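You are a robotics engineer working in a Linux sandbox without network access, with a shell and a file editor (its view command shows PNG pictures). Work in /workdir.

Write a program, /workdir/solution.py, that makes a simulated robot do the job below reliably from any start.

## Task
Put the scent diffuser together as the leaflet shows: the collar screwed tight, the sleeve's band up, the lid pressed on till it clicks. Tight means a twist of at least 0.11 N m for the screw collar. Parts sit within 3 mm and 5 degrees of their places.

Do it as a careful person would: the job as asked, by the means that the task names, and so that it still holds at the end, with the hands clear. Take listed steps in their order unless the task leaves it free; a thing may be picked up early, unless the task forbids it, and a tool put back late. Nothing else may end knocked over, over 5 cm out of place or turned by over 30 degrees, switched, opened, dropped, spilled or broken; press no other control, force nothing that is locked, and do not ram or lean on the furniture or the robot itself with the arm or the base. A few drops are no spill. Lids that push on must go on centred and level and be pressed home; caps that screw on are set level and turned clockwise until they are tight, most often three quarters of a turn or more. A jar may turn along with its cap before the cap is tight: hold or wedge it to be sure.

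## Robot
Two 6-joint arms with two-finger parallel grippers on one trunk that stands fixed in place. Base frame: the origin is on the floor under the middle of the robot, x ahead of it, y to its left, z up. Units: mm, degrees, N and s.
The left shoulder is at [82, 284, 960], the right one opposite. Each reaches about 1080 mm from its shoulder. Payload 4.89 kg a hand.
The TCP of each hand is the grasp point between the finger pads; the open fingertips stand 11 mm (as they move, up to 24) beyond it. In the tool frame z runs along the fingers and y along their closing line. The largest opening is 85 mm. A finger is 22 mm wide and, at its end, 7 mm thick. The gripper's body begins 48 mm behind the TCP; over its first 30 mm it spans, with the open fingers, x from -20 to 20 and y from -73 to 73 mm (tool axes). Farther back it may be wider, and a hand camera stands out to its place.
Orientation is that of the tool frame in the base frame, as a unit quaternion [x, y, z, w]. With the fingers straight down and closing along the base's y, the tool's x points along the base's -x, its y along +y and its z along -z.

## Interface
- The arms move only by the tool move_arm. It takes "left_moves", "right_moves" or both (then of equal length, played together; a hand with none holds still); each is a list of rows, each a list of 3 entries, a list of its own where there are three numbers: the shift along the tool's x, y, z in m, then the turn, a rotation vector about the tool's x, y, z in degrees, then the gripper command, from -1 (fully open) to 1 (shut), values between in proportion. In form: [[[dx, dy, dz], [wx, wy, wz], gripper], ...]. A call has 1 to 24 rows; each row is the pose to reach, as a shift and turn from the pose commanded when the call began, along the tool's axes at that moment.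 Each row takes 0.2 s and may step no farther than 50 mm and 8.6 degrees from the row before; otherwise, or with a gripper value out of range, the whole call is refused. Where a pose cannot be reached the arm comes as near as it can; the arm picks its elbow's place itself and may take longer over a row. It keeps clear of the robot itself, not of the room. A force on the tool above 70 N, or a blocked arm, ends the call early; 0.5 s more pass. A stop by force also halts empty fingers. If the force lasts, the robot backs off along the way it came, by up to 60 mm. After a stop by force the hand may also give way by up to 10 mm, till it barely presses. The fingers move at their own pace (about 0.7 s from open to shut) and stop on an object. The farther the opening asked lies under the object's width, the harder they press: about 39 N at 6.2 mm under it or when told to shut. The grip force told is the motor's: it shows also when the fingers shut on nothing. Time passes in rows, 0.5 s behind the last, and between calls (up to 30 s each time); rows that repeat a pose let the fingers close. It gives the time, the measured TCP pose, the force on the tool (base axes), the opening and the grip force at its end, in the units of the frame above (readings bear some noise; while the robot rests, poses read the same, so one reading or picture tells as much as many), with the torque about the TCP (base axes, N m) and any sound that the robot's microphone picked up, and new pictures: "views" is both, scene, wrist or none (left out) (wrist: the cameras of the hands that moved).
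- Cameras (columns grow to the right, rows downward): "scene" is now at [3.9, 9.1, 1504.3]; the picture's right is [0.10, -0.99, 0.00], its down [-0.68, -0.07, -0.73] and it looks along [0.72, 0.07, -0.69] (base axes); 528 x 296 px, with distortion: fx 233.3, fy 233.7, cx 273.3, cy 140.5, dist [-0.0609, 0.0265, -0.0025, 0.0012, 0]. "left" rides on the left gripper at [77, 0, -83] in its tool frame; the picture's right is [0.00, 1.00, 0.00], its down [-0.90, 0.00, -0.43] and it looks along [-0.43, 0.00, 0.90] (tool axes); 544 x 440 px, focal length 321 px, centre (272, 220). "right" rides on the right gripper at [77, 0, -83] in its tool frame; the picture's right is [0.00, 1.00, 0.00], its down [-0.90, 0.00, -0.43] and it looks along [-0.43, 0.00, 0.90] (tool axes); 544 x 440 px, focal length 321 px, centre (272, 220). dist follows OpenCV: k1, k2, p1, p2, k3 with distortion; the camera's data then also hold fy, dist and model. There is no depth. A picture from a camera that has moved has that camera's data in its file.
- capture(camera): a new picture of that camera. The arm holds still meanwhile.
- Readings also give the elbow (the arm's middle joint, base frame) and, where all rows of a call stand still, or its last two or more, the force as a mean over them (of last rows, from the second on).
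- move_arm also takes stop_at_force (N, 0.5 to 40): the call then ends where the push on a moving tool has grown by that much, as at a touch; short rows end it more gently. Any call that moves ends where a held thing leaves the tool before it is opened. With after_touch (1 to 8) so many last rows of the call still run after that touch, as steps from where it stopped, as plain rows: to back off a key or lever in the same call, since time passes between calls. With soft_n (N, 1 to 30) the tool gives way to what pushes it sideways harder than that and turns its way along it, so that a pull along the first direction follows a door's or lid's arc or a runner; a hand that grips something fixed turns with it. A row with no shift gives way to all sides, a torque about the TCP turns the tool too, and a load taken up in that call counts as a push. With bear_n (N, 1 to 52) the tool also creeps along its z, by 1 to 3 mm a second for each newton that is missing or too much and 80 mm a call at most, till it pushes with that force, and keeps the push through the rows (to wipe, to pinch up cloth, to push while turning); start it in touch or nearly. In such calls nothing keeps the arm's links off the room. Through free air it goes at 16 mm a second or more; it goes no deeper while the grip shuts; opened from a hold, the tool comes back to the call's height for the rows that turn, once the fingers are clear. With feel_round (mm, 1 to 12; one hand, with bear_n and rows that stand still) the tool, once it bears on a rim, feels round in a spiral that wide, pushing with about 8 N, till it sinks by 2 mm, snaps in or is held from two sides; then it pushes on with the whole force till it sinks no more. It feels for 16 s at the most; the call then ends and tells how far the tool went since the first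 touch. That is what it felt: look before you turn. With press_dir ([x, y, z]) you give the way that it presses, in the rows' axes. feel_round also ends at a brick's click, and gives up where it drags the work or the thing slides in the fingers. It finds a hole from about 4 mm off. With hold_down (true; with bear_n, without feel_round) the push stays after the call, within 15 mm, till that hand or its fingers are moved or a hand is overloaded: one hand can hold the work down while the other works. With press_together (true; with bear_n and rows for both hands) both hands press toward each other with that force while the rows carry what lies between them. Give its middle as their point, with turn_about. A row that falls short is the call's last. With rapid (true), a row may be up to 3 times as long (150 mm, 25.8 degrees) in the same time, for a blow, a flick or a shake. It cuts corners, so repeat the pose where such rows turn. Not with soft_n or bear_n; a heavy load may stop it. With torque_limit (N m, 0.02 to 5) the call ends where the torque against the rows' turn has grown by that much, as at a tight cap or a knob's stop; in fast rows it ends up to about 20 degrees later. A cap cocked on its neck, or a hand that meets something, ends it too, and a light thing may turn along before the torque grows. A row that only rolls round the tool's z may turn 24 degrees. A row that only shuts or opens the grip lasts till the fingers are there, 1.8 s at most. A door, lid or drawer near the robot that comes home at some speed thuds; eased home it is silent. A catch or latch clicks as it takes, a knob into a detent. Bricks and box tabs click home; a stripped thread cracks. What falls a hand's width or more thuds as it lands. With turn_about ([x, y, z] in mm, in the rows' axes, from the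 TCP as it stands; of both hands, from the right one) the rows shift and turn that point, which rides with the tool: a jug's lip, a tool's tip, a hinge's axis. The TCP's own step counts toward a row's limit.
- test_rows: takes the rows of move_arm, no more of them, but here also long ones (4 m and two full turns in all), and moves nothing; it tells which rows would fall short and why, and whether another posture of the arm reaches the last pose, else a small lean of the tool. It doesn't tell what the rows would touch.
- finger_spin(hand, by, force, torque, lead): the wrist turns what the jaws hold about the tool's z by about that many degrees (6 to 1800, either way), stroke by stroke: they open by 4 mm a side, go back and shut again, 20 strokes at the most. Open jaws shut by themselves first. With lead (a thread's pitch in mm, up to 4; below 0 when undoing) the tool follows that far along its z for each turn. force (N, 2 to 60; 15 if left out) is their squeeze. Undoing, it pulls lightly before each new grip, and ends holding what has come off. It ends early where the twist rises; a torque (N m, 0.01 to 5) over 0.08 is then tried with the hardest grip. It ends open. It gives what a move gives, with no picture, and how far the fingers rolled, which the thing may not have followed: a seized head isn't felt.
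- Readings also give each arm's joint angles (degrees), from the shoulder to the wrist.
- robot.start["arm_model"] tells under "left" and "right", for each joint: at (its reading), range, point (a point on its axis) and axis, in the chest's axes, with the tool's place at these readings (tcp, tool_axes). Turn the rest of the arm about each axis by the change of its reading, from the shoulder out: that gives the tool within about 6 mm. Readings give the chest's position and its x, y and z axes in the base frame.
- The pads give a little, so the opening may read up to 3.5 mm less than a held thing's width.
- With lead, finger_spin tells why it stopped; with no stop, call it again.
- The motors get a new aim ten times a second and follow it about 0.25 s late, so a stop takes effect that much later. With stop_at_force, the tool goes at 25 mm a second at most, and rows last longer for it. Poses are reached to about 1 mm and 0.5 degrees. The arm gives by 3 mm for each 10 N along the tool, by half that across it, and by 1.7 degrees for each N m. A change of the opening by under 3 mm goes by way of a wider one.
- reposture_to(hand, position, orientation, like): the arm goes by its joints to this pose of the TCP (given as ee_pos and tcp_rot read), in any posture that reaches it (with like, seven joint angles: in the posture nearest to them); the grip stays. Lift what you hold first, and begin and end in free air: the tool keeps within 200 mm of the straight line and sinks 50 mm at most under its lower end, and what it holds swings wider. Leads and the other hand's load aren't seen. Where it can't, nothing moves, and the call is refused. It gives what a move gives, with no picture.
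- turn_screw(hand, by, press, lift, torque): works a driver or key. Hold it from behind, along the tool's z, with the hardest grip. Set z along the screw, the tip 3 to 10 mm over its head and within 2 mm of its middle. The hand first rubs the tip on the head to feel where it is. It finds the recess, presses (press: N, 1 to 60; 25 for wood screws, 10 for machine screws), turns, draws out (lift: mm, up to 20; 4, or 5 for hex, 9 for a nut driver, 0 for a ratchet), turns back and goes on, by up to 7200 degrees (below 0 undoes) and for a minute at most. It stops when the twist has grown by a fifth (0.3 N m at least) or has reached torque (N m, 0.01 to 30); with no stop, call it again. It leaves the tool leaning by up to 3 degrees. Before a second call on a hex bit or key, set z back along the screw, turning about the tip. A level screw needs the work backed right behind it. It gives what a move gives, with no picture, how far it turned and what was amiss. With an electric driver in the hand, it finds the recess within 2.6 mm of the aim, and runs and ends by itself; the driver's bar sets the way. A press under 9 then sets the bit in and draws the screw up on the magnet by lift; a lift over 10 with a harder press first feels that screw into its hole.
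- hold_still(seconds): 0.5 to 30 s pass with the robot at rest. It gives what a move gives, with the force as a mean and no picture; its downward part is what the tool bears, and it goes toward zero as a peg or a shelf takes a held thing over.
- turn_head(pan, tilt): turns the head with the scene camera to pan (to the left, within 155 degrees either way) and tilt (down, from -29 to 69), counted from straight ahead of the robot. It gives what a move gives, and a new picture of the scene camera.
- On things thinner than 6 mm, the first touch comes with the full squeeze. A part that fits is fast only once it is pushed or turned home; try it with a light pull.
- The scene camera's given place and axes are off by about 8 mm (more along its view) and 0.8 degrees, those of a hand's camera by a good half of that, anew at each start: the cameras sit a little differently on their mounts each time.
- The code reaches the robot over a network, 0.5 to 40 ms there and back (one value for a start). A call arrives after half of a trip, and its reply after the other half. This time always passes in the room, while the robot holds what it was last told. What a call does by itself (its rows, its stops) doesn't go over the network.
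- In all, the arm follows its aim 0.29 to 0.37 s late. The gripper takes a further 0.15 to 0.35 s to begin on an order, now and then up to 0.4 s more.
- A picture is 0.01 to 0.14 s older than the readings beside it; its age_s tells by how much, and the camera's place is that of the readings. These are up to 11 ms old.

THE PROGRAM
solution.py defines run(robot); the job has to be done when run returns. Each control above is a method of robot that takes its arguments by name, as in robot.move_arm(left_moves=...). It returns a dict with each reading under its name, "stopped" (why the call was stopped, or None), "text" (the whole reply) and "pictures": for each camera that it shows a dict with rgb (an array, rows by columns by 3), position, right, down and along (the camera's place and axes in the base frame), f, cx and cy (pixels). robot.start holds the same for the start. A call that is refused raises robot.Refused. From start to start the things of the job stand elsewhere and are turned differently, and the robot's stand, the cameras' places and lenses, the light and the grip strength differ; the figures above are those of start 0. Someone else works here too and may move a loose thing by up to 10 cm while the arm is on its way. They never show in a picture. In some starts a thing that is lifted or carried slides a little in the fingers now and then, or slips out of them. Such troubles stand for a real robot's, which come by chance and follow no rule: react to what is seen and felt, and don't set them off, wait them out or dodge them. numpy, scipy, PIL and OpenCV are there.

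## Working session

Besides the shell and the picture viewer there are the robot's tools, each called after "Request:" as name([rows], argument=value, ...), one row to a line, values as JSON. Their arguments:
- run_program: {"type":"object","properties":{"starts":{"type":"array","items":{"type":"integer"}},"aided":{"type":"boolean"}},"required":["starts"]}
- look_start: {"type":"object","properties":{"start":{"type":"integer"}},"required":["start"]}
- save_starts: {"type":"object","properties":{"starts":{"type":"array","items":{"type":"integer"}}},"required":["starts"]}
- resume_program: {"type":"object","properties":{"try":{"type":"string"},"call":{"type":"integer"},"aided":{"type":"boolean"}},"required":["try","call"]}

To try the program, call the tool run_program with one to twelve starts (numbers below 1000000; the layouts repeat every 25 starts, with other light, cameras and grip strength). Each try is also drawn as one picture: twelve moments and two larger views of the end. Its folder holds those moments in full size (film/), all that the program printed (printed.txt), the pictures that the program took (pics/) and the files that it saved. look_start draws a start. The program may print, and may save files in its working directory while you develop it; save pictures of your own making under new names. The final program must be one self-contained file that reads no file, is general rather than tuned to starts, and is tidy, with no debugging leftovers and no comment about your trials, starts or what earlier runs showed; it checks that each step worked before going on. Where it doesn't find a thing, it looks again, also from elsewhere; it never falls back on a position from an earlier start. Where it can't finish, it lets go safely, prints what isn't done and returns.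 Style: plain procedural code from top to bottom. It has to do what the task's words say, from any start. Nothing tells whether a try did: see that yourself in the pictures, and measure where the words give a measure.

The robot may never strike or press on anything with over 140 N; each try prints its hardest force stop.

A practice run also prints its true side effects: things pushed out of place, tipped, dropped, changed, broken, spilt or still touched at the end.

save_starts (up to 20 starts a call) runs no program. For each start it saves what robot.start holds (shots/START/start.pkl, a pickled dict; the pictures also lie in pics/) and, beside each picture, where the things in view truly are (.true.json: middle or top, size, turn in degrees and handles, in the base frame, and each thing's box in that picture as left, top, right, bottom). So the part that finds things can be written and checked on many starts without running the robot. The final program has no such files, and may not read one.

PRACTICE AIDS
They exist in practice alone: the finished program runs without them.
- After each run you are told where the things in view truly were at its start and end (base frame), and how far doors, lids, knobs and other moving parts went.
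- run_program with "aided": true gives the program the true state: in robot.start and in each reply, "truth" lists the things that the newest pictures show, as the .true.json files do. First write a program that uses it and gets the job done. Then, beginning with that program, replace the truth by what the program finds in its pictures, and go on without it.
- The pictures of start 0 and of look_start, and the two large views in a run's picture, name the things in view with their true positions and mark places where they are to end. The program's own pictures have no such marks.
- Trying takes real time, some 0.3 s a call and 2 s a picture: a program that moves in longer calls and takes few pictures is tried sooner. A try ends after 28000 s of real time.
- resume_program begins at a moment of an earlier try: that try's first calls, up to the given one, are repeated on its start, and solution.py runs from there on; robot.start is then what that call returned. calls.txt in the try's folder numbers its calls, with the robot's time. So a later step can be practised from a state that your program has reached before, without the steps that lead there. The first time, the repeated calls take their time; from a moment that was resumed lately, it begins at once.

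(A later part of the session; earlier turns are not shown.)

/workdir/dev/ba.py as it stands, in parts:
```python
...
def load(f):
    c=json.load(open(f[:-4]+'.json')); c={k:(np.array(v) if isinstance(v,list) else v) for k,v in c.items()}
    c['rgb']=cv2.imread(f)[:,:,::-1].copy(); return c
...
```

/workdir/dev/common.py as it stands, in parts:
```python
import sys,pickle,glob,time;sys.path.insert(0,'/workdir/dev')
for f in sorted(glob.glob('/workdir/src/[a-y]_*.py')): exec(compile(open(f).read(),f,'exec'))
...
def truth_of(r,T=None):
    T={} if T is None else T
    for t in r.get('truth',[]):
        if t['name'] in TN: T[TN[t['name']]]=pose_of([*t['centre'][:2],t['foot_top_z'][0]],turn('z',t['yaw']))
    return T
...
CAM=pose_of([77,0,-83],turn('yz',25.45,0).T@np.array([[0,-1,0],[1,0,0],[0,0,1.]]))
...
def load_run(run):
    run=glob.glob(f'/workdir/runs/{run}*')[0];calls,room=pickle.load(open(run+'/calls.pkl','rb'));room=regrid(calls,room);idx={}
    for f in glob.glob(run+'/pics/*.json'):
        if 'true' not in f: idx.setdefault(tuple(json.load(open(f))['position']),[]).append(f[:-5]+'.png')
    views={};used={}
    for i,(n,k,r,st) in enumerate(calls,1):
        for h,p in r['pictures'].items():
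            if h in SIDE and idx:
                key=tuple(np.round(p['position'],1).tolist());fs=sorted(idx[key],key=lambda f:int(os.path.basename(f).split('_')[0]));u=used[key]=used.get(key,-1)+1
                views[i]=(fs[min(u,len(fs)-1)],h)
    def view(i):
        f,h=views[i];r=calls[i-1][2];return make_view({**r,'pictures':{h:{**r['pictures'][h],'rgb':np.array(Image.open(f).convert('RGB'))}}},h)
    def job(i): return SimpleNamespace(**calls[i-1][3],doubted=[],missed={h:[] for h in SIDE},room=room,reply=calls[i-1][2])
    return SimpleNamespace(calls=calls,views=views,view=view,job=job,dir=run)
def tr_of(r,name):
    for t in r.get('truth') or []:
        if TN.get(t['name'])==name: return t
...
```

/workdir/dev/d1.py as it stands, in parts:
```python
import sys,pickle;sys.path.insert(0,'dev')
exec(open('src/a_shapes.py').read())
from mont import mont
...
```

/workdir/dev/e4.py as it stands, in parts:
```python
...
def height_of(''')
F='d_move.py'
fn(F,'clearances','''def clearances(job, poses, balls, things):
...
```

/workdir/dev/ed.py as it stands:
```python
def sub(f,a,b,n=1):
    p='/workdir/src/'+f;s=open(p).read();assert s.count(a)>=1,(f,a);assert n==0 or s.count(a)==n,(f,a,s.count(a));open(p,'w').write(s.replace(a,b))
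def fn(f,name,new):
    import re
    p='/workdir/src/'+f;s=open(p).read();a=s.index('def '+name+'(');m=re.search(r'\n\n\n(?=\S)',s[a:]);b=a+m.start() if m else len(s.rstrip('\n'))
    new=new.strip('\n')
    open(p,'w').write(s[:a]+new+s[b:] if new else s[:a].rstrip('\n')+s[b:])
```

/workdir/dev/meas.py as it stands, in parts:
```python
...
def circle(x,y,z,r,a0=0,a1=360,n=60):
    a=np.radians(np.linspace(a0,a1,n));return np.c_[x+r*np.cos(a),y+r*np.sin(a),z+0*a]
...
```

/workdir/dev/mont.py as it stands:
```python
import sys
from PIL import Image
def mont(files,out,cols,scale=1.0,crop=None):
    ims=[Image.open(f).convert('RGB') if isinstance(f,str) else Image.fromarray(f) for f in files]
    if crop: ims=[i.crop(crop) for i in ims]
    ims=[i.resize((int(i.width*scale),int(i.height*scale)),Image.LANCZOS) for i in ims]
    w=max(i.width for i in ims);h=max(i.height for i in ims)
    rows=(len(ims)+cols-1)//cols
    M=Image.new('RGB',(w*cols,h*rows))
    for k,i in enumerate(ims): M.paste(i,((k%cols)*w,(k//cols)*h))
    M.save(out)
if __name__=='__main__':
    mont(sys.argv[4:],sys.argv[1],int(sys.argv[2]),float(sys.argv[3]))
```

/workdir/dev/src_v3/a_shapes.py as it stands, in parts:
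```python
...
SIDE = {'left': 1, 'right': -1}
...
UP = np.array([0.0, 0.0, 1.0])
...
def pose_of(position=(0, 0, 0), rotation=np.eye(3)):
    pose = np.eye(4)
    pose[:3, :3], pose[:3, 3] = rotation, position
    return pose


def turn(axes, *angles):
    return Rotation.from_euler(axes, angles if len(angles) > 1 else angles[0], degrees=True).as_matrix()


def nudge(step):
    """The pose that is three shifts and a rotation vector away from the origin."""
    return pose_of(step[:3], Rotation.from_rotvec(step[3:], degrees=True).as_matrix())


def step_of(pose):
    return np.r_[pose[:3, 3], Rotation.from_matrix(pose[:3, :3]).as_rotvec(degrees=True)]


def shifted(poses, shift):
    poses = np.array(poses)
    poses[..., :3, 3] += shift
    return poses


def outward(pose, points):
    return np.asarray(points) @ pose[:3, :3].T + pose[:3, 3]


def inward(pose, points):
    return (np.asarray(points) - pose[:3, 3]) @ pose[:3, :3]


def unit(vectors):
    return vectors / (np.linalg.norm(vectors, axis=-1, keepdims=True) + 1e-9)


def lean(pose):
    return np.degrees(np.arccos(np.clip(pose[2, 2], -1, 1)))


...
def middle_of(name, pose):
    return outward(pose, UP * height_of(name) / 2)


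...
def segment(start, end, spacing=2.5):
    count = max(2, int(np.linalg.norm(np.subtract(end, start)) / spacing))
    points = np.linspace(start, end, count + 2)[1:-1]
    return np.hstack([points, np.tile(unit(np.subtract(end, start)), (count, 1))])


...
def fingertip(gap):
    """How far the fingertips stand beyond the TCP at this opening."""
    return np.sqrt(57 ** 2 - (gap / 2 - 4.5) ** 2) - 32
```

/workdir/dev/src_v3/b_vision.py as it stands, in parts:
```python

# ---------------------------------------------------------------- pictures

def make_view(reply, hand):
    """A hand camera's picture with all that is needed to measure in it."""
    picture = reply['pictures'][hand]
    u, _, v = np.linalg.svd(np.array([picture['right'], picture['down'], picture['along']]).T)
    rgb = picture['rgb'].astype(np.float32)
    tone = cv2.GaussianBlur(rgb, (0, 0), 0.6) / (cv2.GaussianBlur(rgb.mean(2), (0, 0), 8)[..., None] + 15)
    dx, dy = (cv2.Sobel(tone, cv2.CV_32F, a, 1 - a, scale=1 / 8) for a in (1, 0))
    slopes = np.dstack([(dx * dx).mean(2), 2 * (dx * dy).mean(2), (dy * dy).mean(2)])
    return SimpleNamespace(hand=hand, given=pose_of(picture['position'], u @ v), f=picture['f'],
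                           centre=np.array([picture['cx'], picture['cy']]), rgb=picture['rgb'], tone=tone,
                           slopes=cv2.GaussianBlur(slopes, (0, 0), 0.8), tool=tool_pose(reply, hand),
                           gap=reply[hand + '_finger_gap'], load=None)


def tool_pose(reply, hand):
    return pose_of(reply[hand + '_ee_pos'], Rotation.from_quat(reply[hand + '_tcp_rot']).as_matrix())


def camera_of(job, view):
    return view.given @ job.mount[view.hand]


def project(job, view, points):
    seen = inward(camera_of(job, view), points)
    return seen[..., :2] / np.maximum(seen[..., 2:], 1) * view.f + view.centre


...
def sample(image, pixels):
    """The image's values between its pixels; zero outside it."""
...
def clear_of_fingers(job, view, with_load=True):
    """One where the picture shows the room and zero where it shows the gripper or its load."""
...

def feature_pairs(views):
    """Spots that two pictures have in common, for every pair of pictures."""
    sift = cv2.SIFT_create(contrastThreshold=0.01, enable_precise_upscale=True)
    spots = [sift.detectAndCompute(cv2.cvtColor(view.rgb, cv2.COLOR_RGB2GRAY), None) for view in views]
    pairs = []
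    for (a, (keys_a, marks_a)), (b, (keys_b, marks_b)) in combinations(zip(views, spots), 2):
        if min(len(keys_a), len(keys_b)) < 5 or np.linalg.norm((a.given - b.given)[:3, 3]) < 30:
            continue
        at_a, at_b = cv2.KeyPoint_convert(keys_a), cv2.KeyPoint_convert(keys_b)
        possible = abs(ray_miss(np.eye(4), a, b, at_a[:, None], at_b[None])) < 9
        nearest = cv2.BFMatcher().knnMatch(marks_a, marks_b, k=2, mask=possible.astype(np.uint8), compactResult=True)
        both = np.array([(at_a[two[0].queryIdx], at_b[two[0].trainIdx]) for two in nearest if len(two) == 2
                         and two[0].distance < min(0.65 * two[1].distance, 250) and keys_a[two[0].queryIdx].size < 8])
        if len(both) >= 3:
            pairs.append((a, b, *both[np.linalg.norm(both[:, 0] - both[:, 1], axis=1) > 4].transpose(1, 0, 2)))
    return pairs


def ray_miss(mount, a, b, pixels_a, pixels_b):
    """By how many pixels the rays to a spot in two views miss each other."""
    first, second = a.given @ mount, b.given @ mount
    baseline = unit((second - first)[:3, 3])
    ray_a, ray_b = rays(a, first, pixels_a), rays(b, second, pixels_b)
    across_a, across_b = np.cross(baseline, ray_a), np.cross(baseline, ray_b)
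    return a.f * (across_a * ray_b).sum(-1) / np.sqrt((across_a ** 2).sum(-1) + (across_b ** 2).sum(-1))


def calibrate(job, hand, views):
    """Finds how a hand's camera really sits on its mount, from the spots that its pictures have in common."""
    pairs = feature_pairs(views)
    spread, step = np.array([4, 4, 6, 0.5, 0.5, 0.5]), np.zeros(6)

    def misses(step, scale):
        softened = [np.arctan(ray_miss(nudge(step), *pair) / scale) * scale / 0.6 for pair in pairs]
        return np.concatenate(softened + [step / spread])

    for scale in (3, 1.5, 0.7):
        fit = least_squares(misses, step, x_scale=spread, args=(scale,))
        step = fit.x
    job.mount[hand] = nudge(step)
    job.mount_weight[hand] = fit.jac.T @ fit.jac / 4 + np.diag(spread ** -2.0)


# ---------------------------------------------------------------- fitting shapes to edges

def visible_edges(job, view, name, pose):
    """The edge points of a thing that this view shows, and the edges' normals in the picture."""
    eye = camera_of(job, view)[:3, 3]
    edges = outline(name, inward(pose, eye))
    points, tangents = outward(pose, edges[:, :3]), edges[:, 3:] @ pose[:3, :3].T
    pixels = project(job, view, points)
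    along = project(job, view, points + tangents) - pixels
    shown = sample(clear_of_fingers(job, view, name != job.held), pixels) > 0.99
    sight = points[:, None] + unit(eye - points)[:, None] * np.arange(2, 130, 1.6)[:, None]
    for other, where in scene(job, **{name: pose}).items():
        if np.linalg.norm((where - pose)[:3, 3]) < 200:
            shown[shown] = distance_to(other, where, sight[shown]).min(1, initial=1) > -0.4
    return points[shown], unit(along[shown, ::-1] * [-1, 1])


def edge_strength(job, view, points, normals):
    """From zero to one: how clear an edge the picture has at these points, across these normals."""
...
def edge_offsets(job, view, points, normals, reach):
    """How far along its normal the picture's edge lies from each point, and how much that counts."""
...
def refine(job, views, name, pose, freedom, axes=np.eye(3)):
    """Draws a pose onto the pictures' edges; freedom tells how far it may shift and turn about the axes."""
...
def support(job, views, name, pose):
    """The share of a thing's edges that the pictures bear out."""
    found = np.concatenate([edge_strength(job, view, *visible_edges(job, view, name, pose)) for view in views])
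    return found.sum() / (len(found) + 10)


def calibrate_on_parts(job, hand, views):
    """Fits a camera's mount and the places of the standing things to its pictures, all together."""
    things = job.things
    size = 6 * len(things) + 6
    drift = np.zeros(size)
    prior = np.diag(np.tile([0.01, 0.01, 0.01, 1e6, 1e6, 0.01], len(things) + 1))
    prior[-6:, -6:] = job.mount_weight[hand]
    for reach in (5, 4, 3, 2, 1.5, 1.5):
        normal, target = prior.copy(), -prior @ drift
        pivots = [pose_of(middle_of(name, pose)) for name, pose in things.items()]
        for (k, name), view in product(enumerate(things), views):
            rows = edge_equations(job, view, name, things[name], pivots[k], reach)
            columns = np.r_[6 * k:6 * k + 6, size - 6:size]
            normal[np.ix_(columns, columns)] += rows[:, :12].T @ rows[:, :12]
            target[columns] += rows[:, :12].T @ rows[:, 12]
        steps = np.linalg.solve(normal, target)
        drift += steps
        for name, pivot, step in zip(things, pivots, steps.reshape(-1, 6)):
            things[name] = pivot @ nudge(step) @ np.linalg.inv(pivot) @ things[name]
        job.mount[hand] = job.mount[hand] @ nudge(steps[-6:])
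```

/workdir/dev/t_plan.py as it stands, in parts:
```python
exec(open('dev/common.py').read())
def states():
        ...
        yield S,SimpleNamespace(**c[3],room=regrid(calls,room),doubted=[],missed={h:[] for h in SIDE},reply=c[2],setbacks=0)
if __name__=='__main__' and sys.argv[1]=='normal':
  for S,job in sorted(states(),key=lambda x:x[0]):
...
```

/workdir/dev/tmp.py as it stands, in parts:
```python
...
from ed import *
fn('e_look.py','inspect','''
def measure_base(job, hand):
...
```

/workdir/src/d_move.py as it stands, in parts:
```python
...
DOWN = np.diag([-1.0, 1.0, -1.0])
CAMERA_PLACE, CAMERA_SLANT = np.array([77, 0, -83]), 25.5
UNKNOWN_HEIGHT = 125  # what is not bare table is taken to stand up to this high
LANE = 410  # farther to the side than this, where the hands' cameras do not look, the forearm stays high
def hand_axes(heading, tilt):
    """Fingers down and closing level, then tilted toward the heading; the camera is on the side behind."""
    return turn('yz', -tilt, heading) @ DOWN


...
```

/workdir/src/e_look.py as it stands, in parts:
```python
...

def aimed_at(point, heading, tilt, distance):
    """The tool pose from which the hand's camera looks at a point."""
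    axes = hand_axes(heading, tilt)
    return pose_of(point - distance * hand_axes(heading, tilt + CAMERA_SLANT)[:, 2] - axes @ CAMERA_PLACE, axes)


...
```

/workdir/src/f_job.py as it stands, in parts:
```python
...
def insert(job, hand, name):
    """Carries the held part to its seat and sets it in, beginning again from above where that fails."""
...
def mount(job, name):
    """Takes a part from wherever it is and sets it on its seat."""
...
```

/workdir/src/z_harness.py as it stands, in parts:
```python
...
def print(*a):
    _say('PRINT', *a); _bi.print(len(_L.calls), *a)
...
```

View /tmp/o.png

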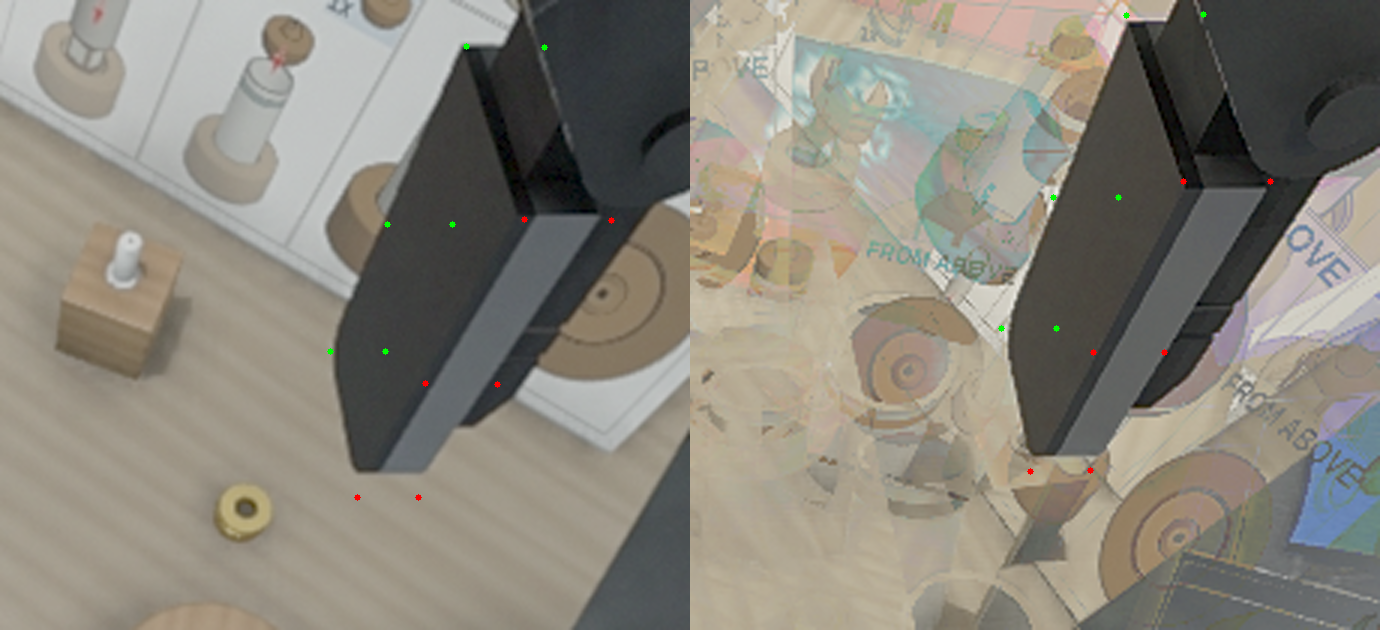

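```bash
cd /workdir && cat > dev/t_fingers.py <<'E'
exec(open('dev/common.py').read())
def runs(pats=('018','023','024','025','027','028')):
    seen=set()
    for p in pats:
        for run in sorted(glob.glob('runs/'+p+'*')):
            S=run.split('start')[1]
            if S in seen or not os.path.exists(run+'/calls.pkl') or not os.path.exists(run+'/pics'): continue
            seen.add(S);yield run[5:]
def surveys(R):
    first=min(i for i,c in enumerate(R.calls,1) if c[3] and len(c[3]['tint'])==2)
    return {h:[R.view(i) for i in sorted(R.views) if i<first and R.views[i][1]==h] for h in SIDE},first
def fview(views):
    v=SimpleNamespace(**vars(views[0]));v.tone=np.mean([w.tone for w in views],0);v.slopes=np.mean([w.slopes for w in views],0)
    v.given=np.linalg.inv(v.tool)@v.given;v.tool=np.eye(4);return v
if __name__=='__main__':
  out=[]
  for run in runs():
    try: R=load_run(run);V,first=surveys(R)
    except Exception as e: print(run,repr(e));continue
    st=[c[3] for c in R.calls if c[3] and len(c[3].get('level',()))==2]
    for h in SIDE:
        job=SimpleNamespace(mount={h:np.eye(4)},mount_weight={});calibrate(job,h,V[h])
        v=fview(V[h]);v.rgb=None
        out.append((run,h,v,job.mount[h],job.mount_weight[h],st[0]['mount'][h] if st else None))
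  pickle.dump(out,open('/tmp/fing.pkl','wb'));print(len(out))
E
time python3 dev/t_fingers.py
cat > /tmp/b.py <<'E'
exec(open('dev/common.py').read())
D=[d for d in pickle.load(open('/tmp/fing.pkl','rb')) if d[5] is not None]
print('feature mounts: mean',np.mean([step_of(d[3]) for d in D],0),'sd',np.std([step_of(d[3]) for d in D],0))
print('final mounts: mean',np.mean([step_of(d[5]) for d in D],0),'sd',np.std([step_of(d[5]) for d in D],0))
print(step_of(D[0][2].given),step_of(D[1][2].given),[round(d[2].f) for d in D[:8]],sorted(set(d[2].gap for d in D)))
def edges(gap,g):
    w,hi,ho,tip,top,x0=g;half=gap/2;z=fingertip(gap)+tip
    c=np.array([(x0-w,half+hi,z-top),(x0-w,half+hi,z),(x0+w,half+hi,z),(x0+w,half+ho,z),(x0+w,half+ho,z-top),(x0+w,half+hi,z-top)])
    L=[]
    for s in (1,-1):
        for k,n in enumerate((12,8,4,12,4)):
            a,b=c[k]*[1,s,1],c[k+1]*[1,s,1];t=(np.arange(n)+1)/(n+1);L.append(np.c_[a+np.outer(t,b-a),np.tile(unit(b-a),(n,1))])
    return np.vstack(L)
def proj(v,m,P):
    q=inward(v.given@m,P);return q[...,:2]/q[...,2:]*v.f+v.centre
def meas(v,m,g,reach):
    E=edges(v.gap,g);job=SimpleNamespace(mount={v.hand:m});p=proj(v,m,E[:,:3]);N=unit((proj(v,m,E[:,:3]+E[:,3:])-p)[:,::-1]*[-1,1])
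    o,w=edge_offsets(job,v,E[:,:3],N,reach);return p+N*o[:,None],N,w
g=np.array([11,0,7,0,37.5,0.]);M=[];sc=[]
sh=np.array(list(product(np.arange(-9,9.1,.75),repeat=3)))
for d in D:
    v=d[2];m=d[5];E=edges(v.gap,g);job=SimpleNamespace(mount={v.hand:m});_,N,_=meas(v,m,g,3)
    s=edge_strength(job,v,E[:,:3]+sh[:,None],N).mean(1);b=sh[s.argmax()];sc.append([*b,s.max()]);M.append(step_of(np.linalg.inv(v.given)@shifted(v.given@m,-b)))
sc=np.array(sc);print('coarse shift mean',sc.mean(0),'sd',sc.std(0),'min score',sc[:,3].min())
M=np.array(M);F=np.array([step_of(d[5]) for d in D]);sig=np.array([1.5,1.5,2,.2,.2,.15])
for reach in (4,3,2,2):
    ms=[meas(d[2],nudge(m),g,reach) for d,m in zip(D,M)]
    def res(i,m,g):
        t,N,w=ms[i];v=D[i][2];r=((proj(v,nudge(m),edges(v.gap,g)[:,:3])-t)*N).sum(1)
        return np.r_[np.arctan(r/.7)*.7*np.sqrt(w),(m-F[i])/sig]
    for it in range(3):
        A=np.zeros((6,6));b=np.zeros(6);K=[]
        for i in range(len(D)):
            r=res(i,M[i],g);Jm=np.array([(res(i,M[i]+e*1e-3,g)-r)/1e-3 for e in np.eye(6)]).T;Jg=np.array([(res(i,M[i],g+e*1e-3)-r)/1e-3 for e in np.eye(6)]).T
            H=np.linalg.inv(Jm.T@Jm);P=np.eye(len(r))-Jm@H@Jm.T;A+=Jg.T@P@Jg;b-=Jg.T@P@r;K.append((H@Jm.T,r,Jg))
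        dg=np.linalg.solve(A,b)*.8;g=g+dg
        for i,(k,r,Jg) in enumerate(K): M[i]-=.8*k@(r+Jg@dg)
    Rr=np.array([res(i,M[i],g)[:-6] for i in range(len(D))]);print(g,'rms',Rr.std().round(2),'M-F sd',(M-F).std(0),'M mean',M.mean(0),'sd',M.std(0))
print(Rr.mean(0).round(1));print(np.mean([m[2] for m in ms],0).round(1))
pickle.dump((g,{(d[0],d[1]):m for d,m in zip(D,M)}),open('/tmp/fing2.pkl','wb'))
E
python3 /tmp/b.py
```

```text
86
feature mounts: mean [ 0.24 -0.19  0.26 -0.02  0.05 -0.03] sd [2.96 2.96 3.54 0.26 0.3  0.33]
final mounts: mean [ 0.15 -0.22  0.28 -0.05  0.07 -0.02] sd [3.   3.02 4.45 0.26 0.3  0.29]
[ 77.36   0.71 -83.56 -19.8  -20.03  88.32] [ 77.21  -0.75 -82.98 -20.2  -19.95  88.29] [321, 321, 321, 321, 321, 321, 321, 321] [84.8, 84.9, 85.0, 85.1, 85.2, 85.3, 85.4, 85.5]
coarse shift mean [-0.26  0.   -0.76  0.89] sd [1.19 0.75 1.88 0.02] min score 0.8232293722180095
[10.3  -0.54  6.61 -2.27 36.05  1.06] rms 0.34 M-F sd [0.69 0.82 1.92 0.03 0.05 0.06] M mean [ 0.15 -0.23  0.32 -0.03  0.07 -0.02] sd [3.05 3.09 5.12 0.26 0.31 0.29]
[10.09 -0.6   6.84 -2.3  35.7   0.96] rms 0.29 M-F sd [0.69 0.81 1.92 0.03 0.06 0.07] M mean [ 0.15 -0.21  0.3  -0.03  0.07 -0.02] sd [3.06 3.11 5.15 0.26 0.31 0.28]
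[ 9.93 -0.93  6.58 -2.94 35.3   1.47] rms 0.26 M-F sd [0.69 0.79 1.89 0.03 0.06 0.07] M mean [ 0.15 -0.22  0.3  -0.03  0.07 -0.02] sd [3.04 3.11 5.13 0.26 0.31 0.28]
[ 9.85 -0.94  6.7  -2.91 35.16  1.4 ] rms 0.27 M-F sd [0.69 0.77 1.89 0.03 0.06 0.07] M mean [ 0.15 -0.22  0.3  -0.03  0.07 -0.02] sd [3.05 3.11 5.15 0.26 0.31 0.28]
[ 0.   0.   0.   0.  -0.   0.  -0.  -0.  -0.  -0.  -0.  -0.4 -0.4  0.1  0.1  0.1  0.1  0.1  0.1 -0.  -0.3 -0.  -0.2 -0.2 -0.3 -0.3 -0.3  0.   0.1  0.1  0.1  0.1  0.
  0.1  0.   0.   0.1  0.   0.  -0.  -0.1 -0.1 -0.1 -0.  -0.1 -0.  -0.   0.  -0.   0.   0.   0.3  0.4 -0.1 -0.1 -0.1 -0.1 -0.1 -0.1  0.1  0.1  0.   0.1  0.1  0.2  0.2
  0.2 -0.  -0.1 -0.  -0.1 -0.1 -0.  -0.  -0.  -0.  -0.   0.   0.   0.1]
[1.  1.  1.  1.  1.  1.  1.  1.  1.  1.  1.  1.  1.  1.  1.  1.  1.  1.  1.  1.  0.7 0.5 0.6 0.6 0.8 0.8 0.8 0.9 1.  1.  1.  1.  1.  1.  1.  1.  0.9 0.9 0.9 0.8 1.  1.
 1.  1.  1.  1.  1.  1.  1.  1.  1.  1.  1.  1.  1.  1.  1.  1.  1.  0.9 0.5 0.5 0.5 0.5 0.6 0.7 0.7 1.  1.  1.  1.  1.  1.  1.  1.  1.  0.9 0.9 0.9 0.8]
real	1m37.825s
user	1m37.425s
sys	0m3.338s
```

```bash
cd /workdir && cat > /tmp/a.py <<'E'
exec(open('dev/common.py').read())
for run in ('028_start73','028_start74'):
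  calls,_=pickle.load(open(glob.glob('runs/'+run)[0]+'/calls.pkl','rb'))
  for h in SIDE:
    A=[]
    for n,k,r,st in calls:
        p=r['pictures'].get(h)
        if p:
            u,_,v=np.linalg.svd(np.array([p['right'],p['down'],p['along']]).T);A.append(step_of(np.linalg.inv(CAM)@np.linalg.inv(tool_pose(r,h))@pose_of(p['position'],u@v)))
    print(run,h,len(A),np.mean(A,0),np.std(A,0))
E
python3 /tmp/a.py
python3 - <<'E'
s=open('/tmp/b.py').read()
s=s.replace("dg=np.linalg.solve(A,b)*.8","A[1,1]+=1e9;dg=np.linalg.solve(A,b)*.8").replace("(12,8,4,12,4)","(12,8,4,12,4)").replace("for reach in (4,3,2,2)","for reach in (4,3,2,2,2)")
open('/tmp/b.py','w').write(s)
E
python3 /tmp/b.py | grep rms
```

```text
028_start73 left 29 [-0.66  0.62 -0.56 -0.03 -0.04  0.02] [0.36 0.59 0.31 0.04 0.04 0.05]
028_start73 right 68 [ 0.36 -0.58 -0.55 -0.02 -0.04  0.03] [0.71 0.35 0.27 0.05 0.05 0.04]
028_start74 left 18 [ 0.61  0.47 -0.56 -0.05 -0.03 -0.02] [0.31 0.58 0.35 0.06 0.05 0.03]
028_start74 right 51 [-0.53  0.84  0.24 -0.03 -0.03 -0.02] [0.64 0.51 0.32 0.06 0.05 0.05]
[10.44 -0.    7.24 -1.09 36.54  0.08] rms 0.34 M-F sd [0.69 0.83 1.95 0.03 0.05 0.06] M mean [ 0.15 -0.23  0.32 -0.03  0.07 -0.02] sd [3.09 3.13 5.19 0.26 0.31 0.29]
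[10.25 -0.    7.54 -1.   36.23 -0.12] rms 0.3 M-F sd [0.69 0.81 1.96 0.03 0.06 0.07] M mean [ 0.15 -0.21  0.3  -0.03  0.07 -0.02] sd [3.1  3.14 5.22 0.26 0.31 0.28]
[10.16 -0.    7.67 -0.93 36.1  -0.21] rms 0.26 M-F sd [0.69 0.79 1.95 0.03 0.06 0.07] M mean [ 0.15 -0.22  0.3  -0.03  0.07 -0.02] sd [3.1  3.16 5.24 0.26 0.31 0.28]
[10.07 -0.    7.81 -0.88 35.95 -0.3 ] rms 0.27 M-F sd [0.69 0.78 1.95 0.03 0.06 0.07] M mean [ 0.15 -0.22  0.3  -0.03  0.07 -0.02] sd [3.11 3.17 5.26 0.26 0.31 0.28]
[ 9.92 -0.    8.04 -0.84 35.69 -0.45] rms 0.28 M-F sd [0.69 0.77 1.96 0.03 0.06 0.07] M mean [ 0.15 -0.21  0.3  -0.03  0.07 -0.03] sd [3.11 3.17 5.27 0.26 0.3  0.28]
```

```bash
cd /workdir && python3 - <<'E'
s=open('/tmp/b.py').read()
s=s.replace("A[1,1]+=1e9;","A[0,0]+=1e9;A[5,5]+=1e9;").replace("print('feature","for d in D: d[2].given=pose_of([77,0,-83.3],CAM[:3,:3])\nprint('feature")
open('/tmp/b.py','w').write(s)
E
python3 /tmp/b.py | tail -11; python3 -c "
exec(open('dev/common.py').read());print(CAM, turn('zy',90,-25.45))"
```

```text
coarse shift mean [-0.11 -0.04 -0.7   0.89] sd [1.01 0.3  1.89 0.02] min score 0.839376403519499
[11.    0.57  7.3   0.07 37.71 -0.  ] rms 0.36 M-F sd [0.31 0.56 1.89 0.02 0.03 0.05] M mean [ 0.14 -0.5   0.08 -0.03  0.07 -0.02] sd [3.07 3.03 5.2  0.26 0.3  0.29]
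[11.    0.52  7.21  0.12 37.73 -0.  ] rms 0.32 M-F sd [0.3  0.54 1.87 0.02 0.04 0.06] M mean [ 0.14 -0.41  0.13 -0.04  0.08 -0.02] sd [3.06 3.03 5.19 0.26 0.3  0.28]
[11.    0.47  7.13  0.13 37.7  -0.  ] rms 0.26 M-F sd [0.3  0.5  1.87 0.02 0.04 0.06] M mean [ 0.14 -0.32  0.21 -0.04  0.08 -0.02] sd [3.06 3.02 5.19 0.26 0.3  0.28]
[11.    0.44  7.08  0.12 37.67 -0.  ] rms 0.26 M-F sd [0.3  0.5  1.88 0.02 0.04 0.06] M mean [ 0.15 -0.28  0.25 -0.04  0.07 -0.02] sd [3.06 3.02 5.2  0.26 0.3  0.28]
[11.    0.43  7.07  0.12 37.67 -0.  ] rms 0.26 M-F sd [0.3  0.49 1.88 0.02 0.04 0.07] M mean [ 0.15 -0.26  0.27 -0.04  0.07 -0.02] sd [3.05 3.   5.21 0.26 0.3  0.28]
[ 0.1  0.1  0.1  0.   0.   0.  -0.  -0.  -0.  -0.1 -0.  -0.3 -0.4  0.1  0.1  0.1  0.1  0.1  0.1 -0.6 -0.  -0.  -0.  -0.  -0.5 -0.3 -0.3  0.3  0.1  0.1  0.1  0.1  0.1
  0.   0.1  0.   0.1  0.1  0.1 -0.3 -0.1 -0.1 -0.1 -0.  -0.  -0.   0.   0.   0.   0.   0.   0.3  0.4 -0.1 -0.1 -0.  -0.  -0.  -0.1  0.6  0.   0.   0.   0.   0.3  0.2
  0.2 -0.1 -0.1 -0.  -0.  -0.  -0.  -0.  -0.   0.  -0.1 -0.  -0.1  0.3]
[0.9 1.  1.  1.  1.  1.  1.  1.  1.  1.  1.  1.  1.  1.  0.9 0.9 0.9 0.9 0.9 0.9 0.3 0.2 0.2 0.2 0.6 0.8 0.8 0.9 1.  1.  1.  1.  1.  1.  1.  1.  1.  0.9 0.9 0.9 0.9 1.
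 1.  1.  1.  1.  1.  1.  1.  1.  1.  1.  1.  0.9 0.9 0.9 0.9 0.9 0.9 0.8 0.2 0.3 0.2 0.2 0.5 0.6 0.7 0.8 1.  1.  1.  1.  1.  1.  1.  1.  0.9 0.9 0.9 0.9]
[[  0.    -0.9   -0.43  77.  ]
 [  1.     0.     0.     0.  ]
 [  0.    -0.43   0.9  -83.  ]
 [  0.     0.     0.     1.  ]] [[ 0.   -0.9  -0.43]
 [ 1.    0.   -0.  ]
 [ 0.   -0.43  0.9 ]]
```

```bash
cd /workdir && python3 - <<'E'
import sys;sys.path.insert(0,'/workdir/dev')
from ed import *
sub('d_move.py',"CAMERA_PLACE, CAMERA_SLANT = np.array([77, 0, -83]), 25.5\n","")
sub('b_vision.py',"# ---------------------------------------------------------------- pictures\n","""# ---------------------------------------------------------------- pictures

CAMERA = pose_of([77, 0, -83.3], turn('zy', 90, -25.45))  # where a hand's camera is meant to sit in the tool frame

""")
fn('e_look.py','aimed_at','''def aimed_at(point, heading, tilt, distance):
    """The tool pose from which the hand's camera looks at a point."""
    axes = hand_axes(heading, tilt)
    return pose_of(point - axes @ outward(CAMERA, UP * distance), axes)
''')
open('src/a_shapes.py','a').write('''

def pad_outline(gap):
    """Points on those edges of the fingers' pads that a hand's camera sees, each with its tangent."""
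    corners = np.array([(-11, 0.4, -37.6), (-11, 0.4, 0), (11, 0.4, 0), (11, 7.1, 0), (11, 7.1, -37.6), (11, 0.4, -37.6)])
    corners += [0, gap / 2, fingertip(gap)]
    return np.vstack([segment(*corners[k:k + 2] * [1, side, 1], 1.5) for k, side in product(range(5), (1, -1))])
''')
s=open('src/b_vision.py').read()
a=s.index('def calibrate(job');b=s.index('# ---------------------------------------------------------------- fitting shapes')
s=s[:a]+s[b:]
a=s.index('def feature_pairs');b=s.index('# ---------------------------------------------------------------- fitting shapes')
feat=s[a:b];s=s[:a]+s[b:]
s=s.replace('def calibrate_on_parts','# ---------------------------------------------------------------- calibrating the hands\' cameras\n\n'+feat+'''def calibrate(job, hand, views):
    """Finds how a hand's camera really sits, from its view of the fingers and the spots common to its pictures."""
    pairs, pads = feature_pairs(views), pad_outline(views[0].gap)
    blend = {key: np.mean([vars(view)[key] for view in views], 0) for key in ('tone', 'slopes')}
    fingers = SimpleNamespace(**{**vars(views[0]), **blend, 'given': CAMERA})
    job.mount[hand], points = np.eye(4), pads[:, :3]
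    normals = edge_normals(job, fingers, points, pads[:, 3:])
    shifts = np.array(list(product(range(-12, 13), range(-12, 13), range(-20, 21))))
    likeness = edge_strength(job, fingers, points - (shifts @ CAMERA[:3, :3].T)[:, None], normals).mean(1)
    spread, step = np.array([4, 4, 6, 0.4, 0.4, 0.4]), np.r_[shifts[likeness.argmax()], 0, 0, 0]

    def misses(step, scale):
        job.mount[hand] = nudge(step)
        pad_misses = ((project(job, fingers, points) - found) * normals).sum(1) * np.sqrt(weight)
        raw = np.concatenate([ray_miss(job.mount[hand], *pair) for pair in pairs] + [pad_misses])
        return np.r_[np.arctan(raw / scale) * scale / 0.6, step / spread]

    job.mount[hand] = nudge(step)
    for scale in (3, 1.5, 0.7):
        offsets, weight = edge_offsets(job, fingers, points, normals, max(scale, 2))
        found = project(job, fingers, points) + normals * offsets[:, None]
        fit = least_squares(misses, step, x_scale=spread, args=(scale,))
        step, job.mount[hand] = fit.x, nudge(fit.x)
    job.mount_weight[hand] = fit.jac.T @ fit.jac / 4 + np.diag(spread ** -2.0)


def calibrate_on_parts''')
s=s.replace('''def visible_edges(''','''def edge_normals(job, view, points, tangents):
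    along = project(job, view, points + tangents) - project(job, view, points)
    return unit(along[:, ::-1] * [-1, 1])


def visible_edges(''')
s=s.replace('''    pixels = project(job, view, points)
    along = project(job, view, points + tangents) - pixels
    shown = sample(clear_of_fingers(job, view, name != job.held), pixels) > 0.99
''','''    shown = sample(clear_of_fingers(job, view, name != job.held), project(job, view, points)) > 0.99
''').replace("return points[shown], unit(along[shown, ::-1] * [-1, 1])","return points[shown], edge_normals(job, view, points[shown], tangents[shown])")
open('src/b_vision.py','w').write(s)
E
cat > dev/t_cal.py <<'E'
__name__='x';exec(open('dev/t_fingers.py').read())
E={};G=pickle.load(open('/tmp/fing2.pkl','rb'))[1];dm=[]
for run in list(runs())[int(sys.argv[1])::2]:
    R=load_run(run);V,first=surveys(R)
    done=[i for i,c in enumerate(R.calls,1) if c[3] and len(c[3].get('level',()))==2]
    if not done: continue
    T={}
    for c in R.calls[:done[0]]: truth_of(c[2],T)
    job=R.job(done[0]);old=dict(job.mount);job.mount=dict(old);job.mount_weight={}
    for h in SIDE: calibrate(job,h,V[h]);dm.append(step_of(job.mount[h])-G[run,h])
    feat=dict(job.mount);things0={n:p for n,p in job.things.items() if n in T and lean(p)<5}
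    job.things=dict(things0)
    for h in ('right','left'):
        calibrate_on_parts(job,h,V[h]+[R.view(i) for i in sorted(R.views) if first<=i<done[0] and R.views[i][1]==h])
    new=dict(job.mount)
    vs=[i for i in sorted(R.views) if i>done[0]]
    for a,b in zip(vs,vs[1:]):
        j=R.job(b)
        if j.held or R.job(a).held or R.views[a][1]!=R.views[b][1] or b-a>4: continue
        va,vb=R.view(a),R.view(b)
        if np.linalg.norm((va.given-vb.given)[:3,3])<80: continue
        for n,p in j.things.items():
            t=tr_of(R.calls[b-1][2],n)
            if not t or t['tilt'] or n=='block' or np.linalg.norm(middle_of(n,p)-t['centre'])>8 or lean(p)>5: continue
            if max(np.linalg.norm(project(j,v,t['centre'])-v.centre) for v in (va,vb))>70 or np.linalg.norm(vb.given[:3,3]-t['centre'])>330: continue
            for tag,m in (('old',old),('fing',feat),('new',new)):
                j.mount=m;q=refine(j,[va,vb],n,p,[5,5,5,0,0,10]);q=refine(j,[va,vb],n,q,[5,5,5,0,0,10])
                E.setdefault(tag,[]).append([*(middle_of(n,q)-t['centre']),support(j,[va,vb],n,q),*(np.linalg.inv(vb.tool)@vb.given-CAMERA)[:3,3]@vb.tool[:3,:3].T,list(TN.values()).index(n)])
pickle.dump((E,dm),open('/tmp/cal%s.pkl'%sys.argv[1],'wb'))
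E
cat > /tmp/c.py <<'E'
import pickle,numpy as np
np.set_printoptions(precision=2,suppress=True,linewidth=170)
A=[pickle.load(open('/tmp/cal%d.pkl'%k,'rb')) for k in (0,1)]
dm=np.array(A[0][1]+A[1][1]);print('vs joint fit',dm.mean(0),dm.std(0),abs(dm).max(0))
for t in A[0][0]:
    e=np.array(A[0][0][t]+A[1][0][t]);print(t,len(e),'mean',e[:,:4].mean(0),'sd',e[:,:4].std(0),'max',abs(e[:,:3]).max(0),'min sup',e[:,3].min().round(2))
    print('   slope on given-tool',[np.polyfit(e[:,4+k],e[:,k],1)[0].round(2) for k in range(3)],e[:,4:7].std(0))
for n in range(7):
    if (e[:,7]==n).any(): print(n,(e[:,7]==n).sum(),e[e[:,7]==n,:4].mean(0),e[e[:,7]==n,:4].std(0))
E
(python3 dev/t_cal.py 0 &  python3 dev/t_cal.py 1; wait) 2>&1 | tail; python3 /tmp/c.py
```

```text
vs joint fit [ 0.06  0.09 -0.15  0.02 -0.02  0.01] [0.17 0.22 0.4  0.07 0.07 0.06] [0.53 1.37 2.49 0.26 0.21 0.18]
old 1022 mean [-0.25 -0.03  0.02  0.78] sd [0.84 0.85 1.05 0.06] max [4.22 6.53 4.61] min sup 0.38
   slope on given-tool [np.float64(0.87), np.float64(0.87), np.float64(1.34)] [0.7  0.75 0.29]
fing 1022 mean [-0.34 -0.02  0.08  0.78] sd [0.82 0.85 0.79 0.06] max [5.34 6.87 3.26] min sup 0.36
   slope on given-tool [np.float64(0.85), np.float64(0.85), np.float64(0.92)] [0.7  0.75 0.29]
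new 1022 mean [-0.26 -0.02  0.24  0.78] sd [0.81 0.84 0.77 0.06] max [5.37 6.93 3.59] min sup 0.37
   slope on given-tool [np.float64(0.87), np.float64(0.87), np.float64(0.95)] [0.7  0.75 0.29]
0 470 [-0.46  0.1  -0.2   0.76] [0.77 0.83 0.74 0.04]
1 120 [-0.19 -0.12  0.11  0.82] [0.72 0.68 0.55 0.04]
2 115 [-0.13 -0.12  0.88  0.79] [0.71 0.76 0.45 0.05]
4 129 [ 0.05 -0.12  0.8   0.84] [0.77 1.   0.59 0.05]
5 94 [-0.08 -0.08  0.64  0.83] [0.99 0.93 0.39 0.06]
6 94 [-0.13 -0.17  0.69  0.72] [0.81 0.79 0.5  0.05]
```

```bash
cd /workdir && python3 - <<'E'
import sys;sys.path.insert(0,'/workdir/dev')
from ed import *
fn('b_vision.py','make_view','''def make_view(reply, hand):
    """A hand camera's picture with all that is needed to measure in it."""
    picture = reply['pictures'][hand]
    rgb = picture['rgb'].astype(np.float32)
    tone = cv2.GaussianBlur(rgb, (0, 0), 0.6) / (cv2.GaussianBlur(rgb.mean(2), (0, 0), 8)[..., None] + 15)
    dx, dy = (cv2.Sobel(tone, cv2.CV_32F, a, 1 - a, scale=1 / 8) for a in (1, 0))
    slopes = np.dstack([(dx * dx).mean(2), 2 * (dx * dy).mean(2), (dy * dy).mean(2)])
    return SimpleNamespace(hand=hand, f=picture['f'], centre=np.array([picture['cx'], picture['cy']]),
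                           rgb=picture['rgb'], tone=tone, slopes=cv2.GaussianBlur(slopes, (0, 0), 0.8),
                           tool=tool_pose(reply, hand), gap=reply[hand + '_finger_gap'], load=None)
''')
sub('b_vision.py',"return view.given @ job.mount[view.hand]","return view.tool @ CAMERA @ job.mount[view.hand]")
sub('b_vision.py',"(a.given - b.given)[:3, 3]","((a.tool - b.tool) @ CAMERA)[:3, 3]")
sub('b_vision.py',"a.given @ mount, b.given @ mount","a.tool @ CAMERA @ mount, b.tool @ CAMERA @ mount")
sub('b_vision.py',"'given': CAMERA}","'tool': np.eye(4)}")
s=open('dev/t_cal.py').read().replace("va.given-vb.given","va.tool@CAMERA-vb.tool@CAMERA").replace("vb.given[:3,3]-t","(vb.tool@CAMERA)[:3,3]-t").replace("*(np.linalg.inv(vb.tool)@vb.given-CAMERA)[:3,3]@vb.tool[:3,:3].T","*(R.calls[b-1][2]['pictures'][vb.hand]['position']-(vb.tool@CAMERA)[:3,3])")
open('dev/t_cal.py','w').write(s)
E
grep -n given src/*.py; (python3 dev/t_cal.py 0 &  python3 dev/t_cal.py 1; wait) 2>&1 | tail; python3 /tmp/c.py; python3 -c "
import pickle;c,_=pickle.load(open('runs/028_start73/calls.pkl','rb'));r=c[30][2];print(r['right_tcp_rot'],r['right_ee_pos'],r['pictures'])"
```

```text
src/d_move.py:196:    """Opens or shuts the fingers and gives the opening. After a push, it takes back what the arm had given."""
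vs joint fit [ 0.06  0.06 -0.14  0.   -0.02  0.01] [0.23 0.24 0.4  0.1  0.08 0.07] [0.79 1.24 2.48 0.4  0.29 0.22]
old 1023 mean [-0.25  0.01 -0.38  0.78] sd [0.55 0.49 0.95 0.06] max [4.06 7.09 4.41] min sup 0.37
   slope on given-tool [np.float64(-0.03), np.float64(0.0), np.float64(0.54)] [0.7  0.75 0.29]
fing 1023 mean [-0.33 -0.   -0.23  0.78] sd [0.55 0.49 0.77 0.06] max [4.89 7.23 4.51] min sup 0.37
   slope on given-tool [np.float64(-0.04), np.float64(0.0), np.float64(0.13)] [0.7  0.75 0.29]
new 1023 mean [-0.21  0.01 -0.04  0.78] sd [0.49 0.47 0.72 0.06] max [5.24 7.39 4.41] min sup 0.37
   slope on given-tool [np.float64(-0.03), np.float64(0.01), np.float64(0.16)] [0.7  0.75 0.29]
0 470 [-0.44  0.12 -0.44  0.76] [0.42 0.41 0.69 0.04]
1 120 [-0.03 -0.13 -0.2   0.82] [0.36 0.38 0.38 0.04]
2 115 [-0.01 -0.12  0.51  0.79] [0.32 0.33 0.51 0.04]
4 129 [ 0.09 -0.05  0.43  0.84] [0.48 0.73 0.49 0.05]
5 95 [-0.08 -0.09  0.45  0.83] [0.68 0.49 0.57 0.07]
6 94 [-0.13 -0.08  0.39  0.72] [0.35 0.35 0.48 0.06]
[0.766, -0.643, -0.001, -0.001] [614.2, -204.0, 872.5] {'right': {'position': array([ 626. , -279.6,  955.4]), 'right': array([-9.851e-01, -1.724e-01, -3.000e-04]), 'down': array([-0.1556,  0.8881,  0.4327]), 'along': array([-0.0744,  0.4262, -0.9016]), 'f': 320.7, 'cx': 272.0, 'cy': 220.0, 'age_s': 0.031}}
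```

```bash
cd /workdir && python3 - <<'E'
import sys;sys.path.insert(0,'/workdir/dev')
from ed import *
sub('b_vision.py',"""        raw = np.concatenate([ray_miss(job.mount[hand], *pair) for pair in pairs] + [pad_misses])
""","""        raw = np.concatenate([ray_miss(job.mount[hand], *pair) for pair in pairs] + 3 * [pad_misses])
""")
s=open('dev/t_cal.py').read().replace("list(TN.values()).index(n)])","list(TN.values()).index(n),int(run.split('start')[1])*2+(vb.hand=='right')])").replace("dm.append(step_of(job.mount[h])-G[run,h])","dm.append(step_of(job.mount[h])-G[run,h]);abs(dm[-1]).max()>.7 and print(run,h,dm[-1],sum(len(p[2]) for p in feature_pairs(V[h])))")
open('dev/t_cal.py','w').write(s)
E
cat >> /tmp/c.py <<'E'
for t in A[0][0]:
    e=np.array(A[0][0][t]+A[1][0][t]);e[:,2]-=np.array([-.25,-.3,.4,0,.5,.5,.5])[e[:,7].astype(int)]
    w=sorted([(np.linalg.norm(np.median(e[e[:,8]==k,:3],0)).round(2),int(k)//2,int(k)%2,int((e[:,8]==k).sum())) for k in set(e[:,8])])[::-1]
    print(t,[(float(a),*b) for a,*b in w[:6]],np.median([a for a,*b in w]))
E
(python3 dev/t_cal.py 0 &  python3 dev/t_cal.py 1; wait) 2>&1 | tail; python3 /tmp/c.py | grep -v "^[0-9] \|slope"
```

```text
023_start43 right [ 0.    0.48 -1.49 -0.19  0.02  0.03] 509
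027_start59 left [-0.5   1.15 -2.46  0.01  0.13 -0.22] 455
018_start29 left [-0.08  1.22 -2.44  0.06  0.02 -0.05] 522
018_start29 right [ 0.75  0.27 -0.1   0.14 -0.28  0.18] 618
vs joint fit [ 0.05  0.06 -0.14  0.   -0.02  0.01] [0.22 0.22 0.4  0.08 0.08 0.07] [0.75 1.22 2.46 0.25 0.28 0.22]
old 1023 mean [-0.25  0.01 -0.38  0.78] sd [0.55 0.49 0.95 0.06] max [4.06 7.09 4.41] min sup 0.37
fing 1023 mean [-0.33  0.   -0.23  0.78] sd [0.55 0.48 0.75 0.06] max [4.97 7.2  4.51] min sup 0.37
new 1023 mean [-0.24  0.01  0.01  0.78] sd [0.5  0.47 0.7  0.06] max [5.23 7.27 4.44] min sup 0.38
old [(2.27, 83, 0, 5), (2.24, 82, 1, 19), (2.01, 73, 0, 3), (1.84, 52, 0, 4), (1.81, 78, 1, 4), (1.71, 45, 1, 19)] 0.61
fing [(2.17, 52, 0, 4), (1.31, 48, 0, 5), (1.01, 82, 0, 4), (1.0, 60, 1, 27), (0.94, 68, 1, 12), (0.94, 54, 1, 7)] 0.57
new [(1.54, 52, 0, 4), (0.8, 54, 1, 7), (0.78, 58, 0, 18), (0.76, 46, 0, 12), (0.74, 61, 0, 9), (0.72, 56, 1, 3)] 0.41
```

```bash
cd /workdir && cat > /tmp/a.py <<'E'
__name__='x';exec(open('dev/t_fingers.py').read())
G=pickle.load(open('/tmp/fing2.pkl','rb'))[1];ims=[]
for run,h in (('027_start59','left'),('018_start29','left')):
    R=load_run(run);V,first=surveys(R);job=SimpleNamespace(mount={},mount_weight={});calibrate(job,h,V[h]);v=V[h][2]
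    print(step_of(job.mount[h]),G[run,h])
    Z=3;o=np.array([40,230]);im=(255*(np.mean([w.rgb for w in V[h]],0)/255)**.55).astype(np.uint8);im=cv2.resize(im[230:440,40:230],None,fx=Z,fy=Z,interpolation=cv2.INTER_CUBIC)
    for m,c in ((job.mount[h],(0,255,0)),(nudge(G[run,h]),(255,0,0))):
        job.mount[h]=m
        for u in project(job,v,outward(v.tool,pad_outline(v.gap)[:,:3])): cv2.circle(im,tuple(((u-o+.5)*Z-.5).round().astype(int).tolist()),2,c,-1)
    ims.append(im[::-1,::-1])
Image.fromarray(np.hstack(ims)).save('/tmp/o.png')
E
python3 /tmp/a.py
```

```text
[ 1.62  0.43 -5.72 -0.29  0.22  0.09] [ 2.12 -0.72 -3.27 -0.3   0.09  0.3 ]
[ 0.03 -0.99  2.96  0.21  0.23 -0.01] [ 0.11 -2.21  5.41  0.15  0.21  0.03]
```

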